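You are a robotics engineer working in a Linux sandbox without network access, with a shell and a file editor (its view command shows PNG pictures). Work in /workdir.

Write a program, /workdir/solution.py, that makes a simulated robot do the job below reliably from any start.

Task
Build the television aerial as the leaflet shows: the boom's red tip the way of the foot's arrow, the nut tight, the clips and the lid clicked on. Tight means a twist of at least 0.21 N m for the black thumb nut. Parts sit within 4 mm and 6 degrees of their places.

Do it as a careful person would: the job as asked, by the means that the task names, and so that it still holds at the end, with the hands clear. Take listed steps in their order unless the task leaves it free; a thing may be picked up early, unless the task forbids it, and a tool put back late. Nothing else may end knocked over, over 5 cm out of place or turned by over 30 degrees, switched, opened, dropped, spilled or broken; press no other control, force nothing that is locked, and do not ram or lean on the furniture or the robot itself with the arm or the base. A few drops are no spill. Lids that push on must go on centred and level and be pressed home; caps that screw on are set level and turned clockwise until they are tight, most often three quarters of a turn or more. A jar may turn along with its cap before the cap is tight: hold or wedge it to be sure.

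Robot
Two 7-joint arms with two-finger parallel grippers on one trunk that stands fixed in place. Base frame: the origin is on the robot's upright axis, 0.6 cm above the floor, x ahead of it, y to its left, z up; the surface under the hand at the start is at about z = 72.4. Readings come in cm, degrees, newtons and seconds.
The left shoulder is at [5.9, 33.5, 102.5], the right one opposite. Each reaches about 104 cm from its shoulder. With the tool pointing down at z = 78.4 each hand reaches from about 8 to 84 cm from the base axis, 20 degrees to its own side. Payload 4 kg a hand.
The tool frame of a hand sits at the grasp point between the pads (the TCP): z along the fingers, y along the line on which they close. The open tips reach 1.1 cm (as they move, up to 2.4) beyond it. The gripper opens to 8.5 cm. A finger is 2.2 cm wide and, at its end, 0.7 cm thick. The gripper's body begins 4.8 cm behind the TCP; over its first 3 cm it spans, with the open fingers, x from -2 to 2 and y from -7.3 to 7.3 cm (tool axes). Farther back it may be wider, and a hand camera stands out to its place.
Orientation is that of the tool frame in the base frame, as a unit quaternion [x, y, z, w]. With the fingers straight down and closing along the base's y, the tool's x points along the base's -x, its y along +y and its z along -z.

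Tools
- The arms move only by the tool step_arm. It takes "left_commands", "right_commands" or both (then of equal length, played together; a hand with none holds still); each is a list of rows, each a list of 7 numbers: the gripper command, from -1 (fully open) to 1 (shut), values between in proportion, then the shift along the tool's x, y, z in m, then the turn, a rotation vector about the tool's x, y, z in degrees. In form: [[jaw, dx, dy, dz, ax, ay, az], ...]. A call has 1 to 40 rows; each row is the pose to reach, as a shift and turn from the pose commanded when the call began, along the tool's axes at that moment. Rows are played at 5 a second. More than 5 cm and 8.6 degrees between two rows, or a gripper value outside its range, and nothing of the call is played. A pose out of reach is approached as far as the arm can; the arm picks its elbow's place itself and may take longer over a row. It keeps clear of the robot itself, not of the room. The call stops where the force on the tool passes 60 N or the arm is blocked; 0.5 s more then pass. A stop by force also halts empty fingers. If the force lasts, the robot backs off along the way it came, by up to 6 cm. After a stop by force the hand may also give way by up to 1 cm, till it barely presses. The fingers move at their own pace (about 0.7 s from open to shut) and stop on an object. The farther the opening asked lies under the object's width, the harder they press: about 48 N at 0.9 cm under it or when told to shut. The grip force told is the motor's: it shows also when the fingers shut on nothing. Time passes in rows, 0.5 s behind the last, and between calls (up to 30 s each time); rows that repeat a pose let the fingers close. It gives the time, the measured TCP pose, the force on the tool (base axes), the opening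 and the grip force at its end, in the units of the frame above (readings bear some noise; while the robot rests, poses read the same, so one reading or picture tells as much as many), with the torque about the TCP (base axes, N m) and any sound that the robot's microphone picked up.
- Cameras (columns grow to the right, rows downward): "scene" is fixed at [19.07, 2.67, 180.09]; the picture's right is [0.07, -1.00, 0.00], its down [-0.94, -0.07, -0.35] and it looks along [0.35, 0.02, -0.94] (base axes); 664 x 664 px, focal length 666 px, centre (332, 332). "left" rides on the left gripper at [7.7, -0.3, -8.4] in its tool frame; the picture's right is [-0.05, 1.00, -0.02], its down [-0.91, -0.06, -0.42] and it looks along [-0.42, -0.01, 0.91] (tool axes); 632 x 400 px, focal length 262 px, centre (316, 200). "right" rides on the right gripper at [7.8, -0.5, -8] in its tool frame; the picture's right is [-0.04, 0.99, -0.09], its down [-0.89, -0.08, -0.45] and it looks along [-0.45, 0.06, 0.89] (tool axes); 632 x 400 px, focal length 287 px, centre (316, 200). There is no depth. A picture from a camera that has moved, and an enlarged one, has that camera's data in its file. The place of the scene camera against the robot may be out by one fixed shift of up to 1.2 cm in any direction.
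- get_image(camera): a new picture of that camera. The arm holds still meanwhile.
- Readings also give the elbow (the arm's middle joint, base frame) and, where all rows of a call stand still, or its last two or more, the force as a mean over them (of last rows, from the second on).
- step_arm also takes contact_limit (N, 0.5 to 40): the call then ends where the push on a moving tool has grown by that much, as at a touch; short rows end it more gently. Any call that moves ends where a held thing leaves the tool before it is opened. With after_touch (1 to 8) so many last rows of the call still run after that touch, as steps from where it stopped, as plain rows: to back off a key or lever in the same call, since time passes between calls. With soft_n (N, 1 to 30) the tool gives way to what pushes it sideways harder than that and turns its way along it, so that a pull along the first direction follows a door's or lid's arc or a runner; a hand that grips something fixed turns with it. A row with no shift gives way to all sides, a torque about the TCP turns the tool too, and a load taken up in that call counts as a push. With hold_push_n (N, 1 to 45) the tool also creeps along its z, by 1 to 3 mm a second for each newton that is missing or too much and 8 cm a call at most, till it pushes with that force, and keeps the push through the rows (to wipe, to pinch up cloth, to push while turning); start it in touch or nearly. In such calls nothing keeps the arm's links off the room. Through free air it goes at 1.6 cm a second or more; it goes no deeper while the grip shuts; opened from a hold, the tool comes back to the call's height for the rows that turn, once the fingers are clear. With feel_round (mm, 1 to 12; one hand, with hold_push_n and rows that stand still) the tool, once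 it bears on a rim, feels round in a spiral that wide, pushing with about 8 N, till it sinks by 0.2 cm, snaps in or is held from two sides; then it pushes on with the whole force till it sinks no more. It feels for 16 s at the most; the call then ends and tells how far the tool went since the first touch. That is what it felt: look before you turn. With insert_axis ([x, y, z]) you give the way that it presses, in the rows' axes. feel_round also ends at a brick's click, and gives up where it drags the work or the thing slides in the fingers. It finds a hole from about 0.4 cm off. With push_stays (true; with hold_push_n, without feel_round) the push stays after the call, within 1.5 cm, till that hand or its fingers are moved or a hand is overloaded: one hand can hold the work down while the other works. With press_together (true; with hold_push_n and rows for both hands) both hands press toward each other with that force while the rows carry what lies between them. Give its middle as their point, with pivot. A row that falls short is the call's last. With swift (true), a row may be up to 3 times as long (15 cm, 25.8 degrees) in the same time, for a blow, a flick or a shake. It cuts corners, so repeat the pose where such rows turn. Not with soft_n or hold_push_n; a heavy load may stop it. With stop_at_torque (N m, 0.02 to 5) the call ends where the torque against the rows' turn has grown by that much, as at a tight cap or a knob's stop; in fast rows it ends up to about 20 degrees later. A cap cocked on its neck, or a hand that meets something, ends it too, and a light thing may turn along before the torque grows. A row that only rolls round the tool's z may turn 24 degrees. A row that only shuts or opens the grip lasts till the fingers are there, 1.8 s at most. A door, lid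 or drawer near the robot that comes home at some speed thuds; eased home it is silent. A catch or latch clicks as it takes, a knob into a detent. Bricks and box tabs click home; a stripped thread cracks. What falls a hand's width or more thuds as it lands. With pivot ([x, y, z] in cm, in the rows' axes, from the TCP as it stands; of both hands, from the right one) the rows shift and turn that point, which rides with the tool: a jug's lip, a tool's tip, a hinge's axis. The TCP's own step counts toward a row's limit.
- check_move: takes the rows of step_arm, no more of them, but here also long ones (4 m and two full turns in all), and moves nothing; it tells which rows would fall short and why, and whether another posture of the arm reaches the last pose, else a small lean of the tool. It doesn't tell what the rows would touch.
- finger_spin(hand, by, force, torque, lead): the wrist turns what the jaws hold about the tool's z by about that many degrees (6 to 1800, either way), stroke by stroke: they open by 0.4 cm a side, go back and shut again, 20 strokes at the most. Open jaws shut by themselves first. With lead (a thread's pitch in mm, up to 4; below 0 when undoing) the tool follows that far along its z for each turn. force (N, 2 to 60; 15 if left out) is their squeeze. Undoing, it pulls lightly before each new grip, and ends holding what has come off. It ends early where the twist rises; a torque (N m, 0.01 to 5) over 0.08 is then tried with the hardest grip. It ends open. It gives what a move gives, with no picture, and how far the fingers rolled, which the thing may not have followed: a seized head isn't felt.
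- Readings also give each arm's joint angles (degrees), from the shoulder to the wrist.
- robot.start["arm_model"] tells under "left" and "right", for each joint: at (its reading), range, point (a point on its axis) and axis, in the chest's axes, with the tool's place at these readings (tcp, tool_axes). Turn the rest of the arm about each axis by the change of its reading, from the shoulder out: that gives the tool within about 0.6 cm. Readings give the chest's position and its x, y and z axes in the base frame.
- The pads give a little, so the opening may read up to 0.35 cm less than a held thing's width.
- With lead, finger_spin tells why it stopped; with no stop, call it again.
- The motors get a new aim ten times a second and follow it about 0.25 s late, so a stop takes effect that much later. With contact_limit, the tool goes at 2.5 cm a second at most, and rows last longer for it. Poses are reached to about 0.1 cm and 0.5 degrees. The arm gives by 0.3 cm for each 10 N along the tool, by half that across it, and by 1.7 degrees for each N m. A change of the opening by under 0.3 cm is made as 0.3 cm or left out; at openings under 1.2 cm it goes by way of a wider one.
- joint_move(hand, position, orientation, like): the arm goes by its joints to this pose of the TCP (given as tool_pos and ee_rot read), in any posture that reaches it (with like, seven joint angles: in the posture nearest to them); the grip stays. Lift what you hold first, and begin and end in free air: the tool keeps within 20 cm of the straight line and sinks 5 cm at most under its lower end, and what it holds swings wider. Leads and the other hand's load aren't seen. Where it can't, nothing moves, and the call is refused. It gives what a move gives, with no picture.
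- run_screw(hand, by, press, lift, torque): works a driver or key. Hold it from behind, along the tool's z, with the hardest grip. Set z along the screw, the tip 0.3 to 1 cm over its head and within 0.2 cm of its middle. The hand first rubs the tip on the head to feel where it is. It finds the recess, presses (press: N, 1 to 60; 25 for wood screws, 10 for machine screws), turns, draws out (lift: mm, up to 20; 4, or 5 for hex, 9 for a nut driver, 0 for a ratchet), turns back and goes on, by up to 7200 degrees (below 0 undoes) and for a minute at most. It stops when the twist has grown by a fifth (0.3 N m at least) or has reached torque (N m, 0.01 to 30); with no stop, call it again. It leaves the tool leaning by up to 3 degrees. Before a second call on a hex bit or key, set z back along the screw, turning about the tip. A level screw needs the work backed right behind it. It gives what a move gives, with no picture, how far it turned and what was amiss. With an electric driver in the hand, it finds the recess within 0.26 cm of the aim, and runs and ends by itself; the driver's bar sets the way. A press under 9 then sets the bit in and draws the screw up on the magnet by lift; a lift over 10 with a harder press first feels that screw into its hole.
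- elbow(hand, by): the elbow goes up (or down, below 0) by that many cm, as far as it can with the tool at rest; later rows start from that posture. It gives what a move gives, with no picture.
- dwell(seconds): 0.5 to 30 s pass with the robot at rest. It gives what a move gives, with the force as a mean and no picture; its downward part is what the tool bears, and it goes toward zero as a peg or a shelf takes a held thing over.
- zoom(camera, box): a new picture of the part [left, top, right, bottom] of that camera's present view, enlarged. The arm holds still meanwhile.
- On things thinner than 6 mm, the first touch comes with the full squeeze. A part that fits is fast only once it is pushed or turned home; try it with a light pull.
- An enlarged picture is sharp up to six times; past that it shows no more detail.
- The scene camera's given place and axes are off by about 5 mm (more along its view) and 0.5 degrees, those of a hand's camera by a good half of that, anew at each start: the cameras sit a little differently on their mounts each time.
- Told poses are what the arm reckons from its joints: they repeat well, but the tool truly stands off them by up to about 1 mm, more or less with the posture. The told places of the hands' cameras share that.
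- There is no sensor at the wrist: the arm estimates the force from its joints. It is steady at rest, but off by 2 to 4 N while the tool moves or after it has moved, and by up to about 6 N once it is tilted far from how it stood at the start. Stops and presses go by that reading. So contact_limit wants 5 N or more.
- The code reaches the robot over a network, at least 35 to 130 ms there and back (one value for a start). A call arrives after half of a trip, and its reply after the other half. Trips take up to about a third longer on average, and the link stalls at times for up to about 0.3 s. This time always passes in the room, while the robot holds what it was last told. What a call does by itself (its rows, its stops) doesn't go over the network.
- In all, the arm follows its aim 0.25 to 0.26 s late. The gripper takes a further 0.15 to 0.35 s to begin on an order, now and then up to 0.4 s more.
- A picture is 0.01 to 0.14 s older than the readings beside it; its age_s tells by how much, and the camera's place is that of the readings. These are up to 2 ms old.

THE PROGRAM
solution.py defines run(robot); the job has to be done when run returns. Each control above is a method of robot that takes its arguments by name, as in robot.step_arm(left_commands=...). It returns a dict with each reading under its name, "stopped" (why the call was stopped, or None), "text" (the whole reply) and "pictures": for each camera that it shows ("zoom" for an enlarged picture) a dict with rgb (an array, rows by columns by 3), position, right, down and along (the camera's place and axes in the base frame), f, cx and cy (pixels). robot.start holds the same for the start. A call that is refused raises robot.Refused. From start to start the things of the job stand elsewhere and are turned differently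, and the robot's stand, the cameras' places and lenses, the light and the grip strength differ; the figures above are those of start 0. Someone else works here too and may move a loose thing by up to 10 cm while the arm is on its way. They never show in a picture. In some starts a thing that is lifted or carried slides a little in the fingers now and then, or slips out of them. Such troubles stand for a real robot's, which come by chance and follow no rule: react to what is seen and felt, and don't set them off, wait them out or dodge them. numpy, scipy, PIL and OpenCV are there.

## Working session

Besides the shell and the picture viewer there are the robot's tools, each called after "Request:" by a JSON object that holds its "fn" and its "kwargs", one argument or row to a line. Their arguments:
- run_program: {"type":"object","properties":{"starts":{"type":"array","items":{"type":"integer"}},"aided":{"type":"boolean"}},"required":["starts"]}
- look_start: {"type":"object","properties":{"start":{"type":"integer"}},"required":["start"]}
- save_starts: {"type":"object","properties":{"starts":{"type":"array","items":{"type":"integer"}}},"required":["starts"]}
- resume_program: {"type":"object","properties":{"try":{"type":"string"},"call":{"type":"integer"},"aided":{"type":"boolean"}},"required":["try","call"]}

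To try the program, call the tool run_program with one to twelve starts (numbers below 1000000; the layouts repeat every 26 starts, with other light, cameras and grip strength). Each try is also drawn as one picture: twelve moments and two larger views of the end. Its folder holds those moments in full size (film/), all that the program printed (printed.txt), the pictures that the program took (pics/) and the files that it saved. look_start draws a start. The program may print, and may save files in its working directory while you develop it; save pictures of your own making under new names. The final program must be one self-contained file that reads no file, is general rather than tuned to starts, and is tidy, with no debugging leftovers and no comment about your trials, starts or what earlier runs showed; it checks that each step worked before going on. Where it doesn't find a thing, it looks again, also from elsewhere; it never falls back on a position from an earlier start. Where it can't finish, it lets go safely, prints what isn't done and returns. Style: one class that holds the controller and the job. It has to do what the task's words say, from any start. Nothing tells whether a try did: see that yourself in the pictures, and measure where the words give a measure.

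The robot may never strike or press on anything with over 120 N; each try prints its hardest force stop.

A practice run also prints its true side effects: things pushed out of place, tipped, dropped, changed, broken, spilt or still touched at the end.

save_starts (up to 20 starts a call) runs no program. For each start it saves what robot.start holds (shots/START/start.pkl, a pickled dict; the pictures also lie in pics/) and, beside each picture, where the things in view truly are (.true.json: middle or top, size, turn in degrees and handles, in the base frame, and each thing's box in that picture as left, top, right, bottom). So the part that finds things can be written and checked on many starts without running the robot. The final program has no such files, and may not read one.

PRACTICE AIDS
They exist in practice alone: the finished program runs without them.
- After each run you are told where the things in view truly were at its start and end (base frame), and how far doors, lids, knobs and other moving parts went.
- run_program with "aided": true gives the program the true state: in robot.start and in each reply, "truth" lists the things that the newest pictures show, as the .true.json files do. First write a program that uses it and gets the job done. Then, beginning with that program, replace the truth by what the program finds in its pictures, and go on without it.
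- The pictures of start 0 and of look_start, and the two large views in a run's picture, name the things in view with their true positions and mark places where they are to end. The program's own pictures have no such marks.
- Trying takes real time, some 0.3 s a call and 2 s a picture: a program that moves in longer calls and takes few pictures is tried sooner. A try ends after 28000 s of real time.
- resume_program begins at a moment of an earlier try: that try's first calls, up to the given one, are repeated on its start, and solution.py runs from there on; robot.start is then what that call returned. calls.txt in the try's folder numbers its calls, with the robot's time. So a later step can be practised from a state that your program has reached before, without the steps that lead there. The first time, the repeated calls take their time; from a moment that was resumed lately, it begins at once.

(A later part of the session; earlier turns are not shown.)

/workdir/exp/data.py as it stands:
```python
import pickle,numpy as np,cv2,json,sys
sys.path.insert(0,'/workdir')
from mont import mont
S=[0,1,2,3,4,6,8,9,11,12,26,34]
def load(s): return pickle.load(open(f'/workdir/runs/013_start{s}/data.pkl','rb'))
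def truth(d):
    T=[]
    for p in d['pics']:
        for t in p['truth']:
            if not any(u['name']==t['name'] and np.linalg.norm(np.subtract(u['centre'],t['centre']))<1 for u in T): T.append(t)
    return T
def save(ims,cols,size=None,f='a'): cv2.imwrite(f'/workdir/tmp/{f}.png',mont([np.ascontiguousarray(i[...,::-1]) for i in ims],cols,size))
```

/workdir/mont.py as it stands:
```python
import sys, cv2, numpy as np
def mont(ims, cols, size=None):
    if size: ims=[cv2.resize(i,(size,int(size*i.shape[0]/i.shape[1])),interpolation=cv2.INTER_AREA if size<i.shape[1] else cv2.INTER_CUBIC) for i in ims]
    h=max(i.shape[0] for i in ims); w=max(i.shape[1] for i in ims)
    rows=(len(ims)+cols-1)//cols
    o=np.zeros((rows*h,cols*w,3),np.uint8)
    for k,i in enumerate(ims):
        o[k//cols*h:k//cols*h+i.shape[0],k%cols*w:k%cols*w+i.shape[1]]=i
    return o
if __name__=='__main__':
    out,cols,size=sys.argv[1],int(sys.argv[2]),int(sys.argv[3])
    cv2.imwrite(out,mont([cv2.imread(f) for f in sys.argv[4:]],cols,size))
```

View /workdir/tmp/a.png

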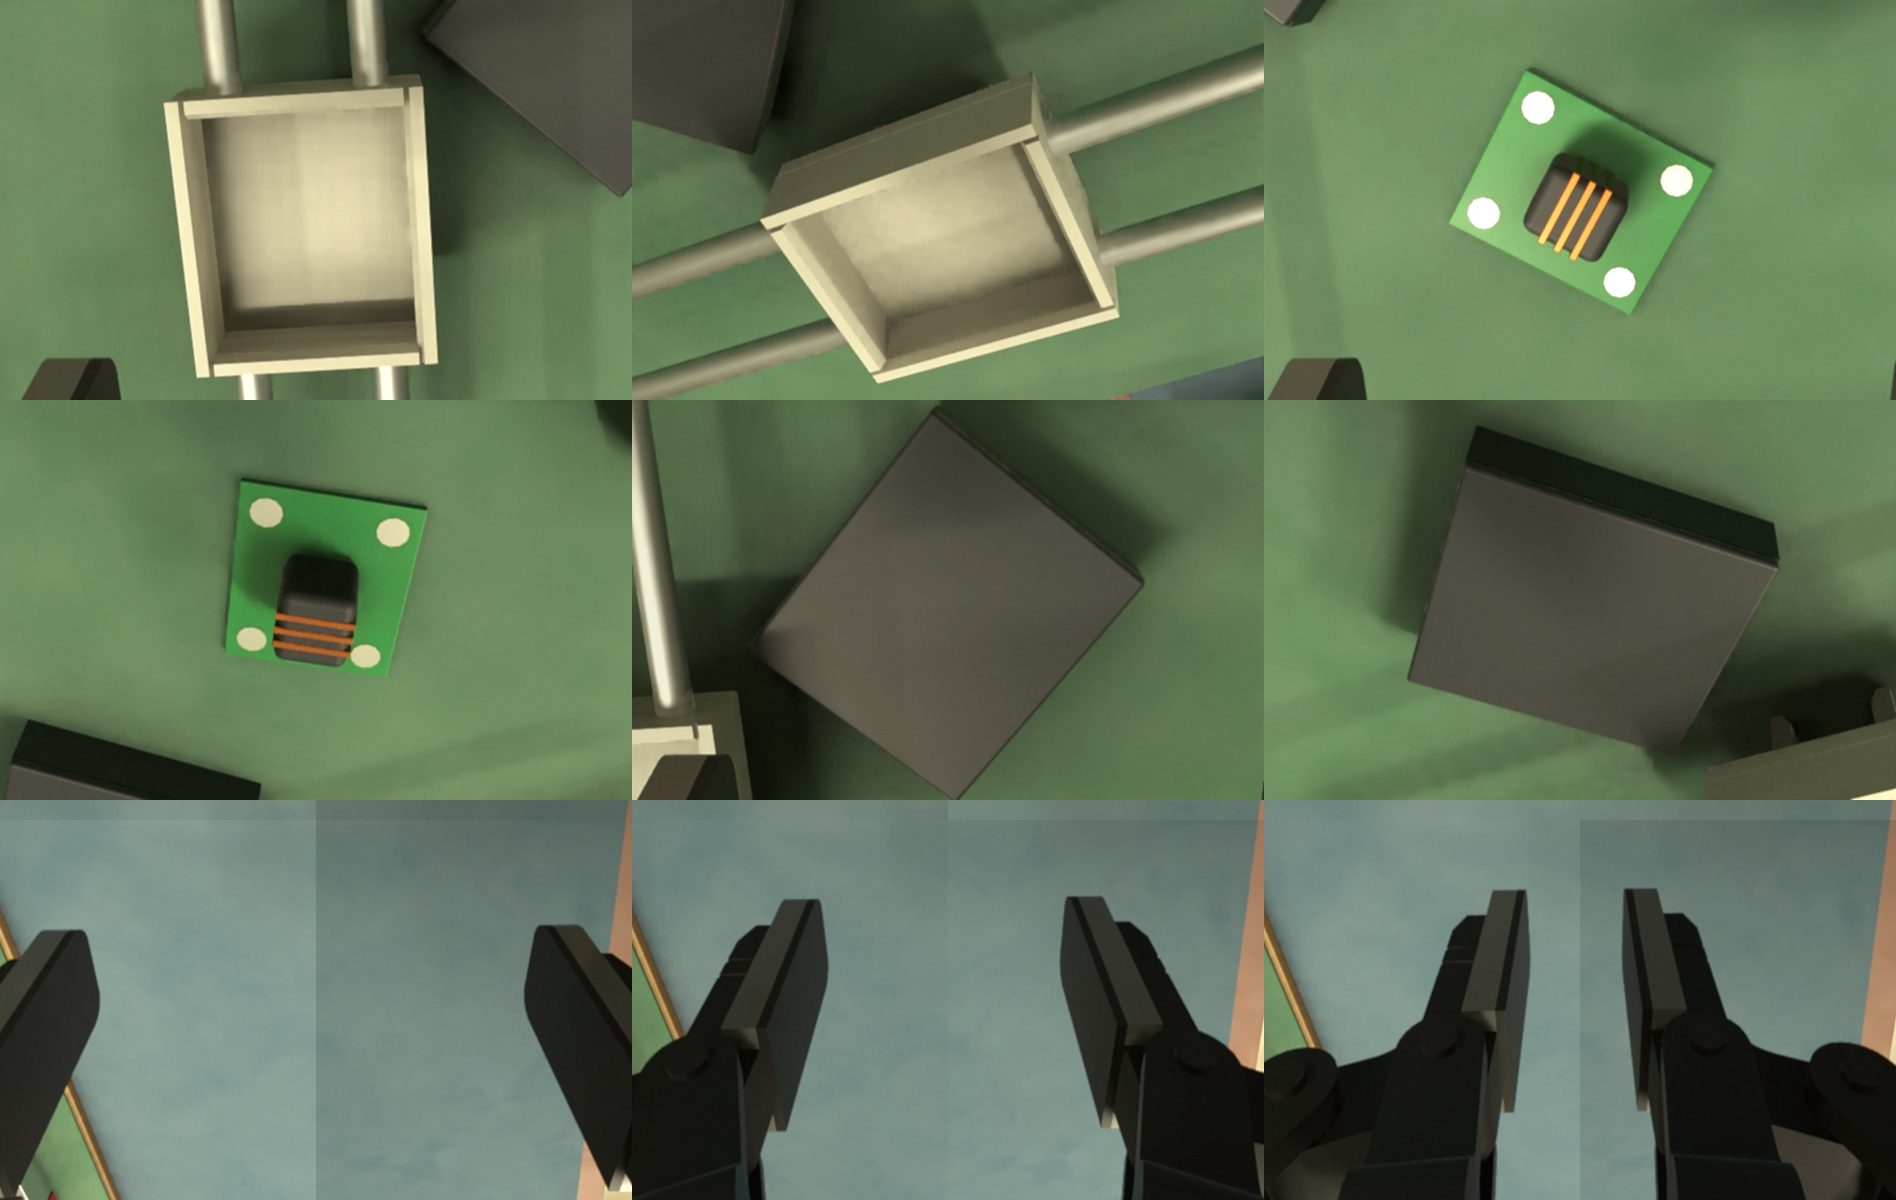

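```bash
mkdir -p /workdir/src; cd /workdir; cat > src/10_geom.py <<'E'
"""Builds the television aerial of the leaflet with two arms.

The parts are found by fitting solid models to the edges in the hand cameras' pictures.
Lengths are in cm, angles in degrees, forces in N; a pose is a 4 x 4 matrix in the base frame.
"""
import itertools
from functools import lru_cache
from types import SimpleNamespace

import cv2
import numpy as np
from scipy import ndimage
from scipy.spatial.transform import Rotation

# ---------------------------------------------------------------- poses

UP = np.array([0.0, 0.0, 1.0])


def unit(v):
    return v / np.maximum(np.linalg.norm(v, axis=-1, keepdims=True), 1e-9)


def wrap(angle):
    return (angle + 180.0) % 360.0 - 180.0


def shift(x=0.0, y=0.0, z=0.0):
    pose = np.eye(4)
    pose[:3, 3] = x, y, z
    return pose


def turn(x=0.0, y=0.0, z=0.0):
    """The pose of a rotation vector."""
    pose = np.eye(4)
    pose[:3, :3] = cv2.Rodrigues(np.radians([x, y, z]))[0]
    return pose


def turn_of(pose):
    return np.degrees(Rotation.from_matrix(pose[:3, :3]).as_rotvec())


def placed(pose, point):
    """The same orientation at another point."""
    return shift(*(point - pose[:3, 3])) @ pose


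def carry(pose, points):
    return np.asarray(points, float) @ pose[:3, :3].T + pose[:3, 3]


def heading(v):
    return np.degrees(np.arctan2(v[1], v[0]))


def tilt(pose):
    return np.degrees(np.arccos(np.clip(pose[2, 2], -1, 1)))


def apart(a, b):
    return np.linalg.norm(a[:3, 3] - b[:3, 3])


def tool_pose(point, yaw, lean=(0.0, 0.0)):
    """A downward tool: its x has the heading yaw, then the fingers lean toward +x and +y."""
    return shift(*point) @ turn(lean[1], -lean[0]) @ turn(z=yaw) @ turn(x=180)


def yaw_and_lean(pose):
    lean = unit(pose[:2, 2]) * (180.0 - tilt(pose))
    return heading((turn(-lean[1], lean[0]) @ pose)[:3, 0]), lean


inv = np.linalg.inv

# ---------------------------------------------------------------- solid models


def box(x, y, z):
    """A block; each extent is (from, to) or a half width."""
    span = np.array([(-e, e) if np.isscalar(e) else sorted(e) for e in (x, y, z)], float)
    return shift(*span.mean(1)), np.diff(span)[:, 0] / 2, False


def tube(a, b, radius):
    a, b = np.array(a, float), np.array(b, float)
    axis = unit(b - a)
    pose = shift(*(a + b) / 2) @ turn(z=heading(axis)) @ turn(y=np.degrees(np.arccos(axis[2])))
    return pose, np.array([radius, radius, np.linalg.norm(b - a) / 2]), True


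def ring(x, y, z, radius):
    corners = max(10, int(radius * 26))
    angles = np.linspace(0, 2 * np.pi, corners + 1)
    radius = radius / np.cos(np.pi / corners)
    return [(x + radius * np.cos(a), y + radius * np.sin(a), z) for a in angles]


def in_solids(model, points):
    return (np.reshape(points, (1, -1, 3)) - model.frames[:, None, :3, 3]) @ model.frames[:, :3, :3]


def distance(model, points):
    """Signed distance from the model's surface to each point."""
    local = in_solids(model, points)
    out = np.abs(local) - model.halves[:, None]
    tubes = model.tubes
    out[tubes, :, 0] = np.hypot(local[tubes, :, 0], local[tubes, :, 1]) - model.halves[tubes, :1]
    out[tubes, :, 1] = -1e3
    return (np.linalg.norm(np.maximum(out, 0), axis=2) + np.minimum(out.max(2), 0)).min(0)


def hidden(model, points, eye, grow=-0.02):
    """Which points the model hides from the eye."""
    size = model.halves[:, None] + grow
    start = in_solids(model, points) / size
    ray = in_solids(model, eye) / size - start + 1e-9
    low, high = (-1 - start) / ray, (1 - start) / ray
    near = np.maximum(np.minimum(low, high).max(2), 0)
    far = np.minimum(np.maximum(low, high).min(2), 1)
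    start, ray = start[..., :2], ray[..., :2]
    closest = np.clip(-(start * ray).sum(2) / (ray * ray).sum(2), near, far)
    within = np.linalg.norm(start + closest[..., None] * ray, axis=2) < 1
    return ((near < far) & (within | ~model.tubes[:, None])).any(0)


def make_model(solids, lines=(), scale=1.0, pitch=0.3):
    """Solids, with points along their edges, their outlines and the lines drawn on them."""
    frames, halves, tubes = (np.array(column) for column in zip(*solids))
    model = SimpleNamespace(frames=frames, halves=halves, tubes=tubes)
    rows = []

    def sample(a, b, radius=0.0):
        length = np.linalg.norm(b - a)
        count = max(1, round(length / (pitch * max(1.0, length / 3) ** 0.6)))
        points = a + np.outer((np.arange(count) + 0.5) / count, b - a)
        return np.c_[points, np.tile([*unit(b - a), radius], (count, 1))]

    lines = [np.array(line, float) for line in lines]
    for pose, half, is_tube in solids:
        if is_tube:
            ends = carry(pose, [-half[2] * UP, half[2] * UP])
            rows += [sample(*ends, half[0]), sample(*ends, -half[0])]
            for z in (-half[2], half[2]):
                rim = ring(0, 0, z, half[0])
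                if distance(model, carry(pose, np.multiply(rim, [0.7, 0.7, 1.03]))).min() > 0:
                    lines.append(carry(pose, rim))
            continue
        for axis, u, v in itertools.product(range(3), (-1, 1), (-1, 1)):
            edge = sample(*carry(pose, half * np.roll([[-1, u, v], [1, u, v]], axis, 1)))
            probes = np.roll([[0, -u, v], [0, u, v], [0, u, -v]], axis, 1) @ pose[:3, :3].T
            filled = sum(distance(model, edge[:, :3] + 0.01 * p) < 0 for p in probes)
            rows.append(edge[filled % 2 == 0])
    rows += [sample(a, b) for line in lines for a, b in zip(line, line[1:])]
    rows = np.vstack(rows)
    model.points, model.tangents, model.radii = rows[:, :3] * scale, rows[:, 3:6], rows[:, 6] * scale
    frames[:, :3, 3] *= scale
    halves *= scale
    return model


def gap(model, pose, other, other_pose):
    """Least distance between two placed models; below zero where they overlap."""
    across = inv(pose) @ other_pose
    return min((distance(model, carry(across, other.points)) - np.abs(other.radii)).min(),
               (distance(other, carry(inv(across), model.points)) - np.abs(model.radii)).min())


E
cat > src/15_parts.py <<'E'
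# ---------------------------------------------------------------- the kit, at its nominal size
# Each part's frame has its origin on the underside, x along the boom and z up.

ROD_LENGTH = {"reflector": 24.0, "blue": 14.0, "yellow": 12.5, "orange": 11.0}
D = dict(cx=.8, cy=1.21, ch=3.02, cl=1.1, ci=.82, cs=1.62, rz=2.32, rr=.4,
         bw=.775, bh=1.55, capw=.81, cap0=19.4, cap1=20.6, tail=-20., ribx=.22, riby=.62, ribh=.1, hole=.39,
         fx=8.5, fy=5.5, fh=1.2, pr=1.2, sx=1.7, sy=1.22, s0=5.0, s1=5.6, s2=6.6, si=.95, stud=8.1, ax0=3.9, ax1=6.5, ay=1.0,
         nr=1.4, n0=.4, n1=1.8, nh=.32, nc=.9, dx=2., dy=2.3, d0=1.6, d1=3.3, dw=.2, df=1.8, lx=1.25, lz=2.3, lr=.3, ll=10.5,
         kx=2.3, ky=2.6, kh=1.35, ux=1.6, uy=1.9, uh=.16, vx=.6, vy=.7, vh=1.56, ox=1.1, oy=1.4, orr=.28, wy=.3,
         r0=-18.6, r1=-12.9, r2=-7.7, r3=-3.5, r4=4.4, r5=8.8, r6=13.2, r7=17.6,
         px=1.1, pt=.75, pl=3.75, tip=2.44, po=0., pk=.14, pc=.49, pL=5.71)


@lru_cache(maxsize=None)
def part_model(kind, scale):
    d = SimpleNamespace(**D)
    legs = [box(d.cx, (side * d.ci, side * d.cy), (0, d.cl)) for side in (-1, 1)]
    lines = []
    if kind in ROD_LENGTH:
        solids = legs + [box(d.cx, d.cy, (d.cl, d.ch))]
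        solids += [tube((0, side * d.cy, d.rz), (0, side * ROD_LENGTH[kind] / 2, d.rz), d.rr) for side in (-1, 1)]
    elif kind == "foot":
        solids = [box(d.fx, d.fy, (0, d.fh)), tube((0, 0, d.fh), (0, 0, d.s0), d.pr), box(d.sx, d.sy, (d.s0, d.s1)),
                  tube((0, 0, d.s1), (0, 0, d.stud), 0.3)]
        solids += [box(d.sx, (side * d.si, side * d.sy), (d.s1, d.s2)) for side in (-1, 1)]
        lines = [[(d.ax0, d.ay, d.fh), (d.ax1, 0, d.fh), (d.ax0, -d.ay, d.fh), (d.ax0, d.ay, d.fh)]]
    elif kind == "boom":
        solids = [box((d.tail, d.cap0), d.bw, (0, d.bh)), box((d.cap0, d.cap1), d.capw, (d.bh / 2 - d.capw, d.bh / 2 + d.capw))]
        solids += [box((x - d.ribx, x + d.ribx), d.riby, (d.bh, d.bh + d.ribh)) for x in [D[f"r{i}"] for i in range(8)]]
        lines = [ring(0, 0, z, d.hole) for z in (0, d.bh)]
    elif kind == "nut":
        solids = [tube((0, 0, d.n0), (0, 0, d.n1), d.nr), tube((0, 0, 0), (0, 0, d.n0), d.nc)]
        lines = [ring(0, 0, d.n1, d.nh)]
    elif kind == "dipole":
        solids = legs + [box(d.cx, d.cy, (d.cl, d.d0)), box(d.dx, d.dy, (d.d0, d.df))]
        for side in (-1, 1):
            solids += [box((side * (d.dx - d.dw), side * d.dx), d.dy, (d.df, d.d1)),
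                       box(d.dx - d.dw, (side * (d.dy - d.dw), side * d.dy), (d.df, d.d1))]
            bend = [(d.lx * np.cos(a), d.ll - d.lr - d.lx + d.lx * np.sin(a)) for a in np.linspace(0, np.pi, 7)]
            wire = [(x, side * y, d.lz) for x, y in [(d.lx, d.dy), *bend, (-d.lx, d.dy)]]
            solids += [tube(a, b, d.lr) for a, b in zip(wire, wire[1:])]
    elif kind == "lid":
        solids = [box(d.kx, d.ky, (0, d.kh))]
    else:
        solids = [box(d.ux, d.uy, (0, d.uh)), box(d.vx, d.vy, (d.uh, d.vh))]
        lines = [ring(x, y, d.uh, d.orr) for x in (-d.ox, d.ox) for y in (-d.oy, d.oy)]
    return make_model(solids, lines, scale)


def tip_reach(opening):
    """How far the fingertips stand out beyond the TCP."""
    return D["tip"] - D["pL"] + np.sqrt(D["pL"] ** 2 - (opening / 2 - D["pc"]) ** 2)


@lru_cache(maxsize=None)
def pad_model(opening):
    """The straight edges of the finger pads."""
    d = SimpleNamespace(**D)
    tip, solids, lines = tip_reach(opening), [], []
    for side in (-1, 1):
        inner = side * (opening / 2 + d.po)
        solids.append(box(d.px, (inner, inner + side * d.pt), (tip - d.pl, tip)))
        lines.append([(d.px, inner + side * d.pk, tip - d.pl), (d.px, inner + side * d.pk, tip)])
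        lines.append([(d.px - .13, inner, tip - .09), (d.px - .13, inner + side * d.pt, tip - .09)])
    model = make_model(solids, lines, pitch=0.1)
    x, z = np.abs(model.points[:, 0]), model.points[:, 2]
    keep = (x < d.px - .45) | (z < tip - .45) | (np.abs(z - tip + .09) < 1e-6)
    model.points, model.tangents, model.radii = model.points[keep], model.tangents[keep], model.radii[keep]
    model.frames[:, 2, 3] -= .2
    model.halves[:, 2] -= .2
    return model


@lru_cache(maxsize=None)
def hand_model(opening, with_camera=True):
    half, tip = opening / 2, tip_reach(opening)
    solids = [box(1.95, 6.3 + half / 4, (-9.5, -4.8)), box(3.8, 4.3, (-32, -7.5))]
    for side in (-1, 1):
        solids += [box(1.1, (side * half, side * (half + 0.75)), (tip - 3.75, tip)),
                   box(0.75, (side * half, side * (half + 1.4)), (tip - 3.75, tip - 0.45)),
                   box(1.95, (side * half, side * (half + 3.3)), (-4.8, tip - 3.75))]
    if with_camera:
        solids += [box((3.8, 11.5), 2.5, (-19, -7.5)), box((-7, -3.8), 2.5, (-15, -9))]
    return make_model(solids, pitch=0.5)


E
cat > src/20_vision.py <<'E'
# ---------------------------------------------------------------- fitting models to pictures

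PROFILE_STEP = 0.02


def make_view(picture, camera, screens):
    """A picture with its camera's pose and the placed models that may stand in the way."""
    tone = np.log(picture["rgb"].astype(np.float32) + 25.0)
    return SimpleNamespace(tone=cv2.GaussianBlur(tone, (0, 0), 0.8), camera=camera, eye=camera[:3, 3],
                           f=picture["f"], centre=np.array([picture["cx"], picture["cy"]]) - 0.5,
                           screens=screens, plan=None)


def project(view, points):
    local = (points - view.eye) @ view.camera[:3, :3]
    return view.centre + view.f * local[..., :2] / np.maximum(local[..., 2:], 0.1)


def in_sight(view, points):
    pixels = project(view, points)
    seen = ((pixels > 3) & (pixels < np.array(view.tone.shape[1::-1]) - 4)).all(1)
    for model, pose in view.screens:
        back = inv(pose)
        seen[seen] = ~hidden(model, carry(back, points[seen]), carry(back, view.eye), 0.0)
    return seen


def tone_at(view, points):
    return cv2.remap(view.tone, project(view, points).astype(np.float32), None, cv2.INTER_LINEAR,
                     borderMode=cv2.BORDER_REPLICATE)


def outline(model, pose, view):
    """The model's edge points that the view shows, with their tangents and normals."""
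    eye = carry(inv(pose), view.eye)
    across = np.cross(model.tangents, unit(eye - model.points))
    normals = unit(across)
    points = model.points + normals * model.radii[:, None]
    seen = (np.linalg.norm(across, axis=1) > 0.3) & ~hidden(model, points, eye)
    points = carry(pose, points)
    seen[seen] = in_sight(view, points[seen])
    return points[seen], model.tangents[seen] @ pose[:3, :3].T, normals[seen] @ pose[:3, :3].T


def edge_profiles(view, points, tangents, normals, reach):
    """For each point, how much like a sharp edge (0 to 1) the picture is along its normal."""
    pixel = np.linalg.norm(points - view.eye, axis=1).mean() / view.f
    steps = round(reach / PROFILE_STEP)
    line = points[:, None] + normals[:, None] * (np.arange(-steps, steps + 1) * PROFILE_STEP)[:, None]
    tone = np.mean([tone_at(view, line + t * tangents[:, None]) for t in (-0.1, -0.03, 0.03, 0.1)], 0)
    width = max(pixel / PROFILE_STEP, 1.2)
    slope = np.linalg.norm(ndimage.gaussian_filter1d(tone, 0.7 * width, axis=1, order=1), axis=2) * width
    around = ndimage.gaussian_filter1d(slope, 2.5 * width, axis=1)
    return np.maximum(slope - around, 0) / (0.5 * slope + 0.008)


def fit(pairs, pose, slack, swing, pivot=(0, 0, 0), ray=(0, 0, 0), stretch=0.0):
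    """Moves a model onto the edges of the pictures.

    pairs are (model, view); slack (cm) and swing (degrees, about the pivot) tell by base axis how
    far the pose may be off, ray is a further doubt along one line and stretch the doubt in size.
    Gives the pose, the change of size and a score: the share of the edges that were found.
    """
    chance = np.random.default_rng(0)
    doubt = np.diag(np.r_[np.ones(3) * slack, np.radians(np.ones(3) * swing), stretch + 1e-5] ** 2)
    doubt[:3, :3] += np.outer(ray, ray)
    stiffness, moved = inv(doubt), np.zeros(7)
    for reach, blurs in ((1.2, (0.14, 0.1, 0.07)), (0.6, (0.07, 0.05)), (0.4, ()), (0.4, ())):
        centre, sized = carry(pose, pivot), pose @ np.diag([*np.ones(3) + moved[6], 1])
        profiles, effects = [], []
        for model, view in pairs:
            points, tangents, normals = outline(model, sized, view)
            if len(points) > 5:
                profiles.append(edge_profiles(view, points, tangents, normals, reach))
                effects.append(np.c_[normals, np.cross(points - centre, normals),
                                     ((points - pose[:3, 3]) * normals).sum(1)])
        if not profiles:
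            return SimpleNamespace(pose=pose, growth=1.0, score=0.0, count=0)
        profiles, effects = np.vstack(profiles), np.vstack(effects)
        offsets = np.linspace(-reach, reach, profiles.shape[1])
        step, spread = np.zeros(7), doubt * (1.0 if reach > 1 else 0.15)
        for blur in blurs:
            soft = ndimage.gaussian_filter1d(ndimage.maximum_filter1d(
                profiles, 1 + 2 * round(blur / PROFILE_STEP / 2), axis=1), blur / PROFILE_STEP / 2, axis=1)
            soft[:, [0, -1]] = 0
            for _ in range(2):
                tries = np.vstack([step, chance.multivariate_normal(step, spread, 500)])
                cells = np.clip((tries @ effects.T + reach) / PROFILE_STEP + 0.5, 0, len(offsets) - 1)
                merit = soft[np.arange(len(soft)), cells.astype(int)].mean(1)
                merit -= 0.002 * ((tries + moved) @ stiffness * (tries + moved)).sum(1)
                best = tries[np.argsort(-merit)[:30]]
                step = best[0]
                spread = 0.6 * (best - step).T @ (best - step) / len(best) + 0.03 * spread
        for window in (0.06, 0.05, 0.04, 0.04, 0.04, 0.04):
            miss = offsets - (effects @ step)[:, None]
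            pull = profiles ** 2 * np.exp(-0.5 * (miss / window) ** 2)
            weights = pull.max(1) / 0.08 ** 2
            wanted = (pull * miss).sum(1) / (pull.sum(1) + 1e-9)
            step = step + np.linalg.solve(effects.T * weights @ effects + stiffness,
                                          effects.T @ (weights * wanted) - stiffness @ (moved + step))
        moved += step
        pose = shift(*(centre + step[:3])) @ turn(*np.degrees(step[3:6])) @ shift(*-centre) @ pose
    score = np.minimum(np.sqrt(pull.max(1)) / 0.6, 1).sum() / (len(pull) + 15)
    return SimpleNamespace(pose=pose, growth=1 + moved[6], score=score, count=len(pull))


E
cat > exp/lib.py <<'E'
import glob,time
from data import *
for f in sorted(glob.glob('/workdir/src/*.py')): exec(compile(open(f).read(),f,'exec'))
np.set_printoptions(precision=2,suppress=True,linewidth=170)
def cam_of(p):
    T=np.eye(4); T[:3,:3]=Rotation.from_matrix(np.c_[p['right'],p['down'],p['along']]).as_matrix(); T[:3,3]=p['position']; return T
def tool_of(p):
    T=np.eye(4); T[:3,3],T[:3,:3]=p['pose']; return T
def view_of(p,C=np.eye(4),screen=True):
    v=make_view(p,cam_of(p)@C,[(hand_model(round(p['width'],1),False),tool_of(p))] if screen else []); v.rgb=p['rgb']; return v
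def draw(v,items,k=1,crop=None):
    im=cv2.resize(v.rgb if hasattr(v,'rgb') else np.clip(np.exp(v.tone)-25,0,255).astype('u1'),None,fx=k,fy=k,interpolation=cv2.INTER_CUBIC); A=[]
    for m,T in items:
        P=outline(m,T,v)[0]
        for u in (project(v,P)+.5)*k-.5: cv2.circle(im,(int(u[0]*16),int(u[1]*16)),16,(255,0,255),-1,cv2.LINE_AA,4); A.append(u)
    if crop and A:
        c=(np.min(A,0)+np.max(A,0))/2; x=int(np.clip(c[0]-crop[0]/2,0,max(0,im.shape[1]-crop[0]))); y=int(np.clip(c[1]-crop[1]/2,0,max(0,im.shape[0]-crop[1]))); im=im[y:y+crop[1],x:x+crop[0]]
    return im
def calib(d,h):
    ps=[p for p in d['pics'] if p['tag']=='fingers' and p['hand']==h]
    pairs=[(pad_model(p['width']),view_of(p,screen=False)) for p in ps]
    T=tool_of(ps[1]); r=fit(pairs,T,.3,.3,pivot=carry(inv(T),pairs[0][1].eye))
    cam=pairs[1][1].camera
    return inv(cam)@T@inv(r.pose)@cam,r,pairs
E
cd exp; cat > t1.py <<'E'
from lib import *
A=[]
for s in S:
    d=load(s)
    for h in ('left','right'):
        t=time.time(); C,r,pairs=calib(d,h); A.append(np.r_[C[:3,3],turn_of(C)])
        print(s,h,A[-1],'%.2f %d %.1fs'%(r.score,r.count,time.time()-t))
    if s==4: save([draw(v,[(m,r.pose)],2,(900,650)) for m,v in pairs[1:]],2)
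print(np.mean(A,0),np.std(A,0))
E
python3 t1.py
```

```text
0 left [-0.03  0.02  0.43  0.38  0.18  0.16] 0.90 1191 0.2s
0 right [ 0.02  0.11 -0.27  0.18 -0.12 -0.2 ] 0.86 1191 0.1s
1 left [ 0.15  0.09 -0.46  0.38 -0.17  0.28] 0.89 1192 0.2s
1 right [ 0.24  0.4   0.28  0.09 -0.1   0.1 ] 0.89 1069 0.1s
2 left [-0.18 -0.08 -0.54  0.44  0.01 -0.24] 0.90 1192 0.1s
2 right [-0.29 -0.17 -0.32  0.11 -0.06 -0.  ] 0.89 1173 0.1s
3 left [ 0.18  0.02  0.69  0.29 -0.25  0.  ] 0.92 1191 0.1s
3 right [ 0.    0.04  0.22  0.36 -0.02 -0.01] 0.89 1192 0.1s
4 left [ 0.06 -0.02  0.36  0.39 -0.1  -0.02] 0.91 1191 0.1s
4 right [ 0.19  0.34 -0.31  0.18  0.12  0.43] 0.84 1192 0.1s
6 left [-0.2  -0.28  0.33  0.37 -0.04  0.05] 0.93 1178 0.1s
6 right [ 0.16 -0.13 -0.77  0.25 -0.11  0.08] 0.86 1192 0.1s
8 left [-0.34  0.16  0.03  0.38  0.12  0.03] 0.91 1191 0.1s
8 right [ 0.03  0.06 -0.36  0.19  0.13 -0.11] 0.86 1192 0.1s
9 left [-0.3   0.32  0.09  0.17  0.17  0.12] 0.90 1191 0.1s
9 right [-0.23 -0.13  0.33  0.21  0.02  0.06] 0.90 1131 0.1s
11 left [ 0.19 -0.27 -0.24  0.44 -0.1   0.01] 0.88 1192 0.1s
11 right [ 0.04  0.13  0.05  0.21 -0.01 -0.28] 0.86 1191 0.1s
12 left [-0.04 -0.06 -0.45  0.45 -0.19 -0.19] 0.91 1138 0.1s
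12 right [-0.2   0.01  0.    0.35  0.09 -0.04] 0.85 1192 0.1s
26 left [-0.09 -0.02 -0.45  0.27  0.19  0.21] 0.91 1192 0.1s
26 right [-0.31  0.01 -0.2   0.21 -0.06 -0.04] 0.91 1178 0.1s
34 left [ 0.05 -0.08  0.17  0.29 -0.15 -0.07] 0.93 1191 0.1s
34 right [-0.09 -0.02 -0.15  0.23 -0.14  0.03] 0.87 1160 0.1s
[-0.04  0.02 -0.07  0.28 -0.02  0.02] [0.18 0.17 0.36 0.1  0.12 0.16]
```

View /workdir/tmp/a.png

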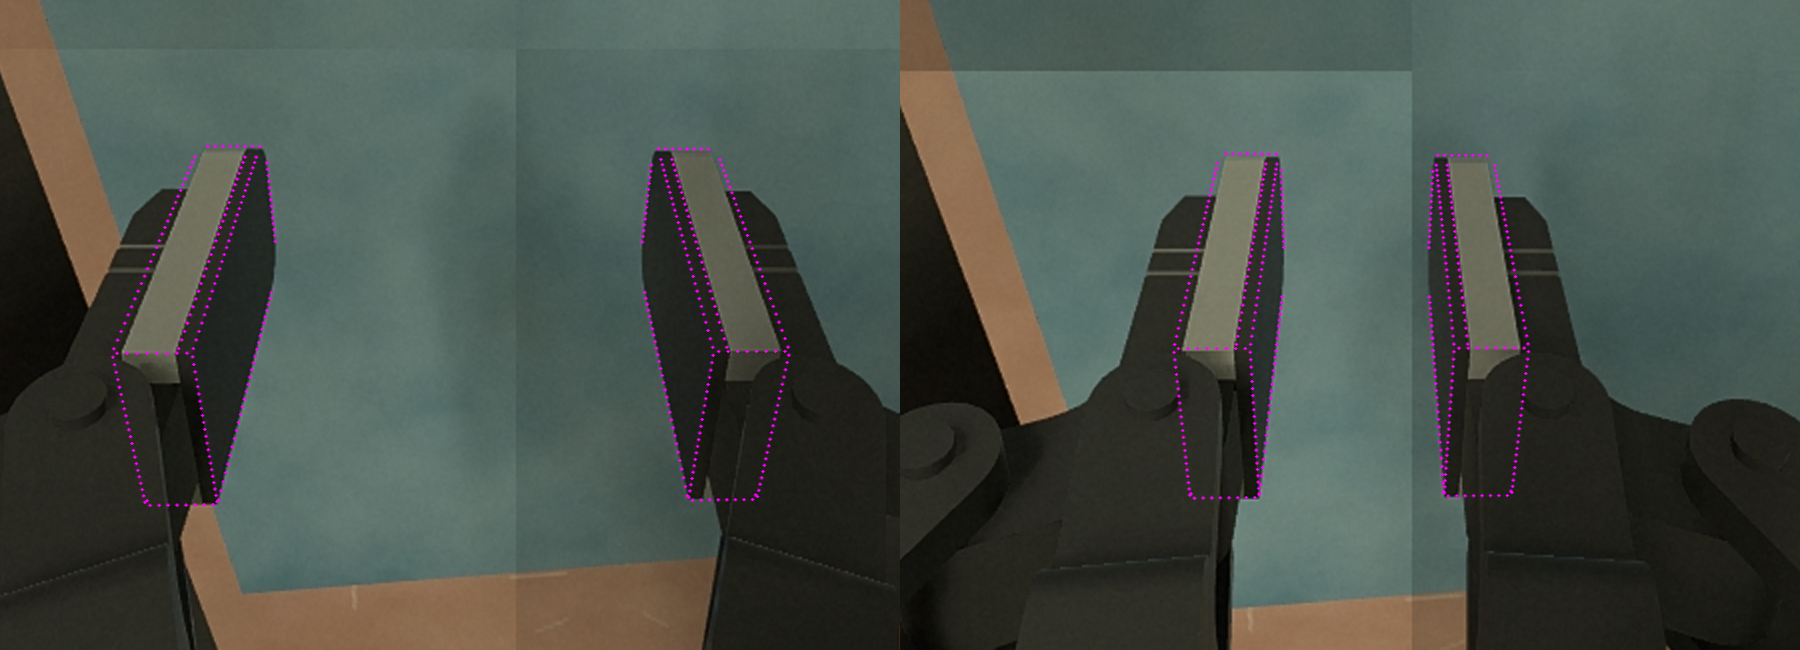

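```bash
cd /workdir && ls && wc -l src/* exp/*
```

```text
exp
mont.py
pics
runs
shots
solution.py
src
start0
tmp
  170 src/10_geom.py
   86 src/15_parts.py
  106 src/20_vision.py
   76 exp/base.py
   12 exp/data.py
   26 exp/kin.py
   24 exp/lib.py
    9 exp/t1.py
  509 total
```

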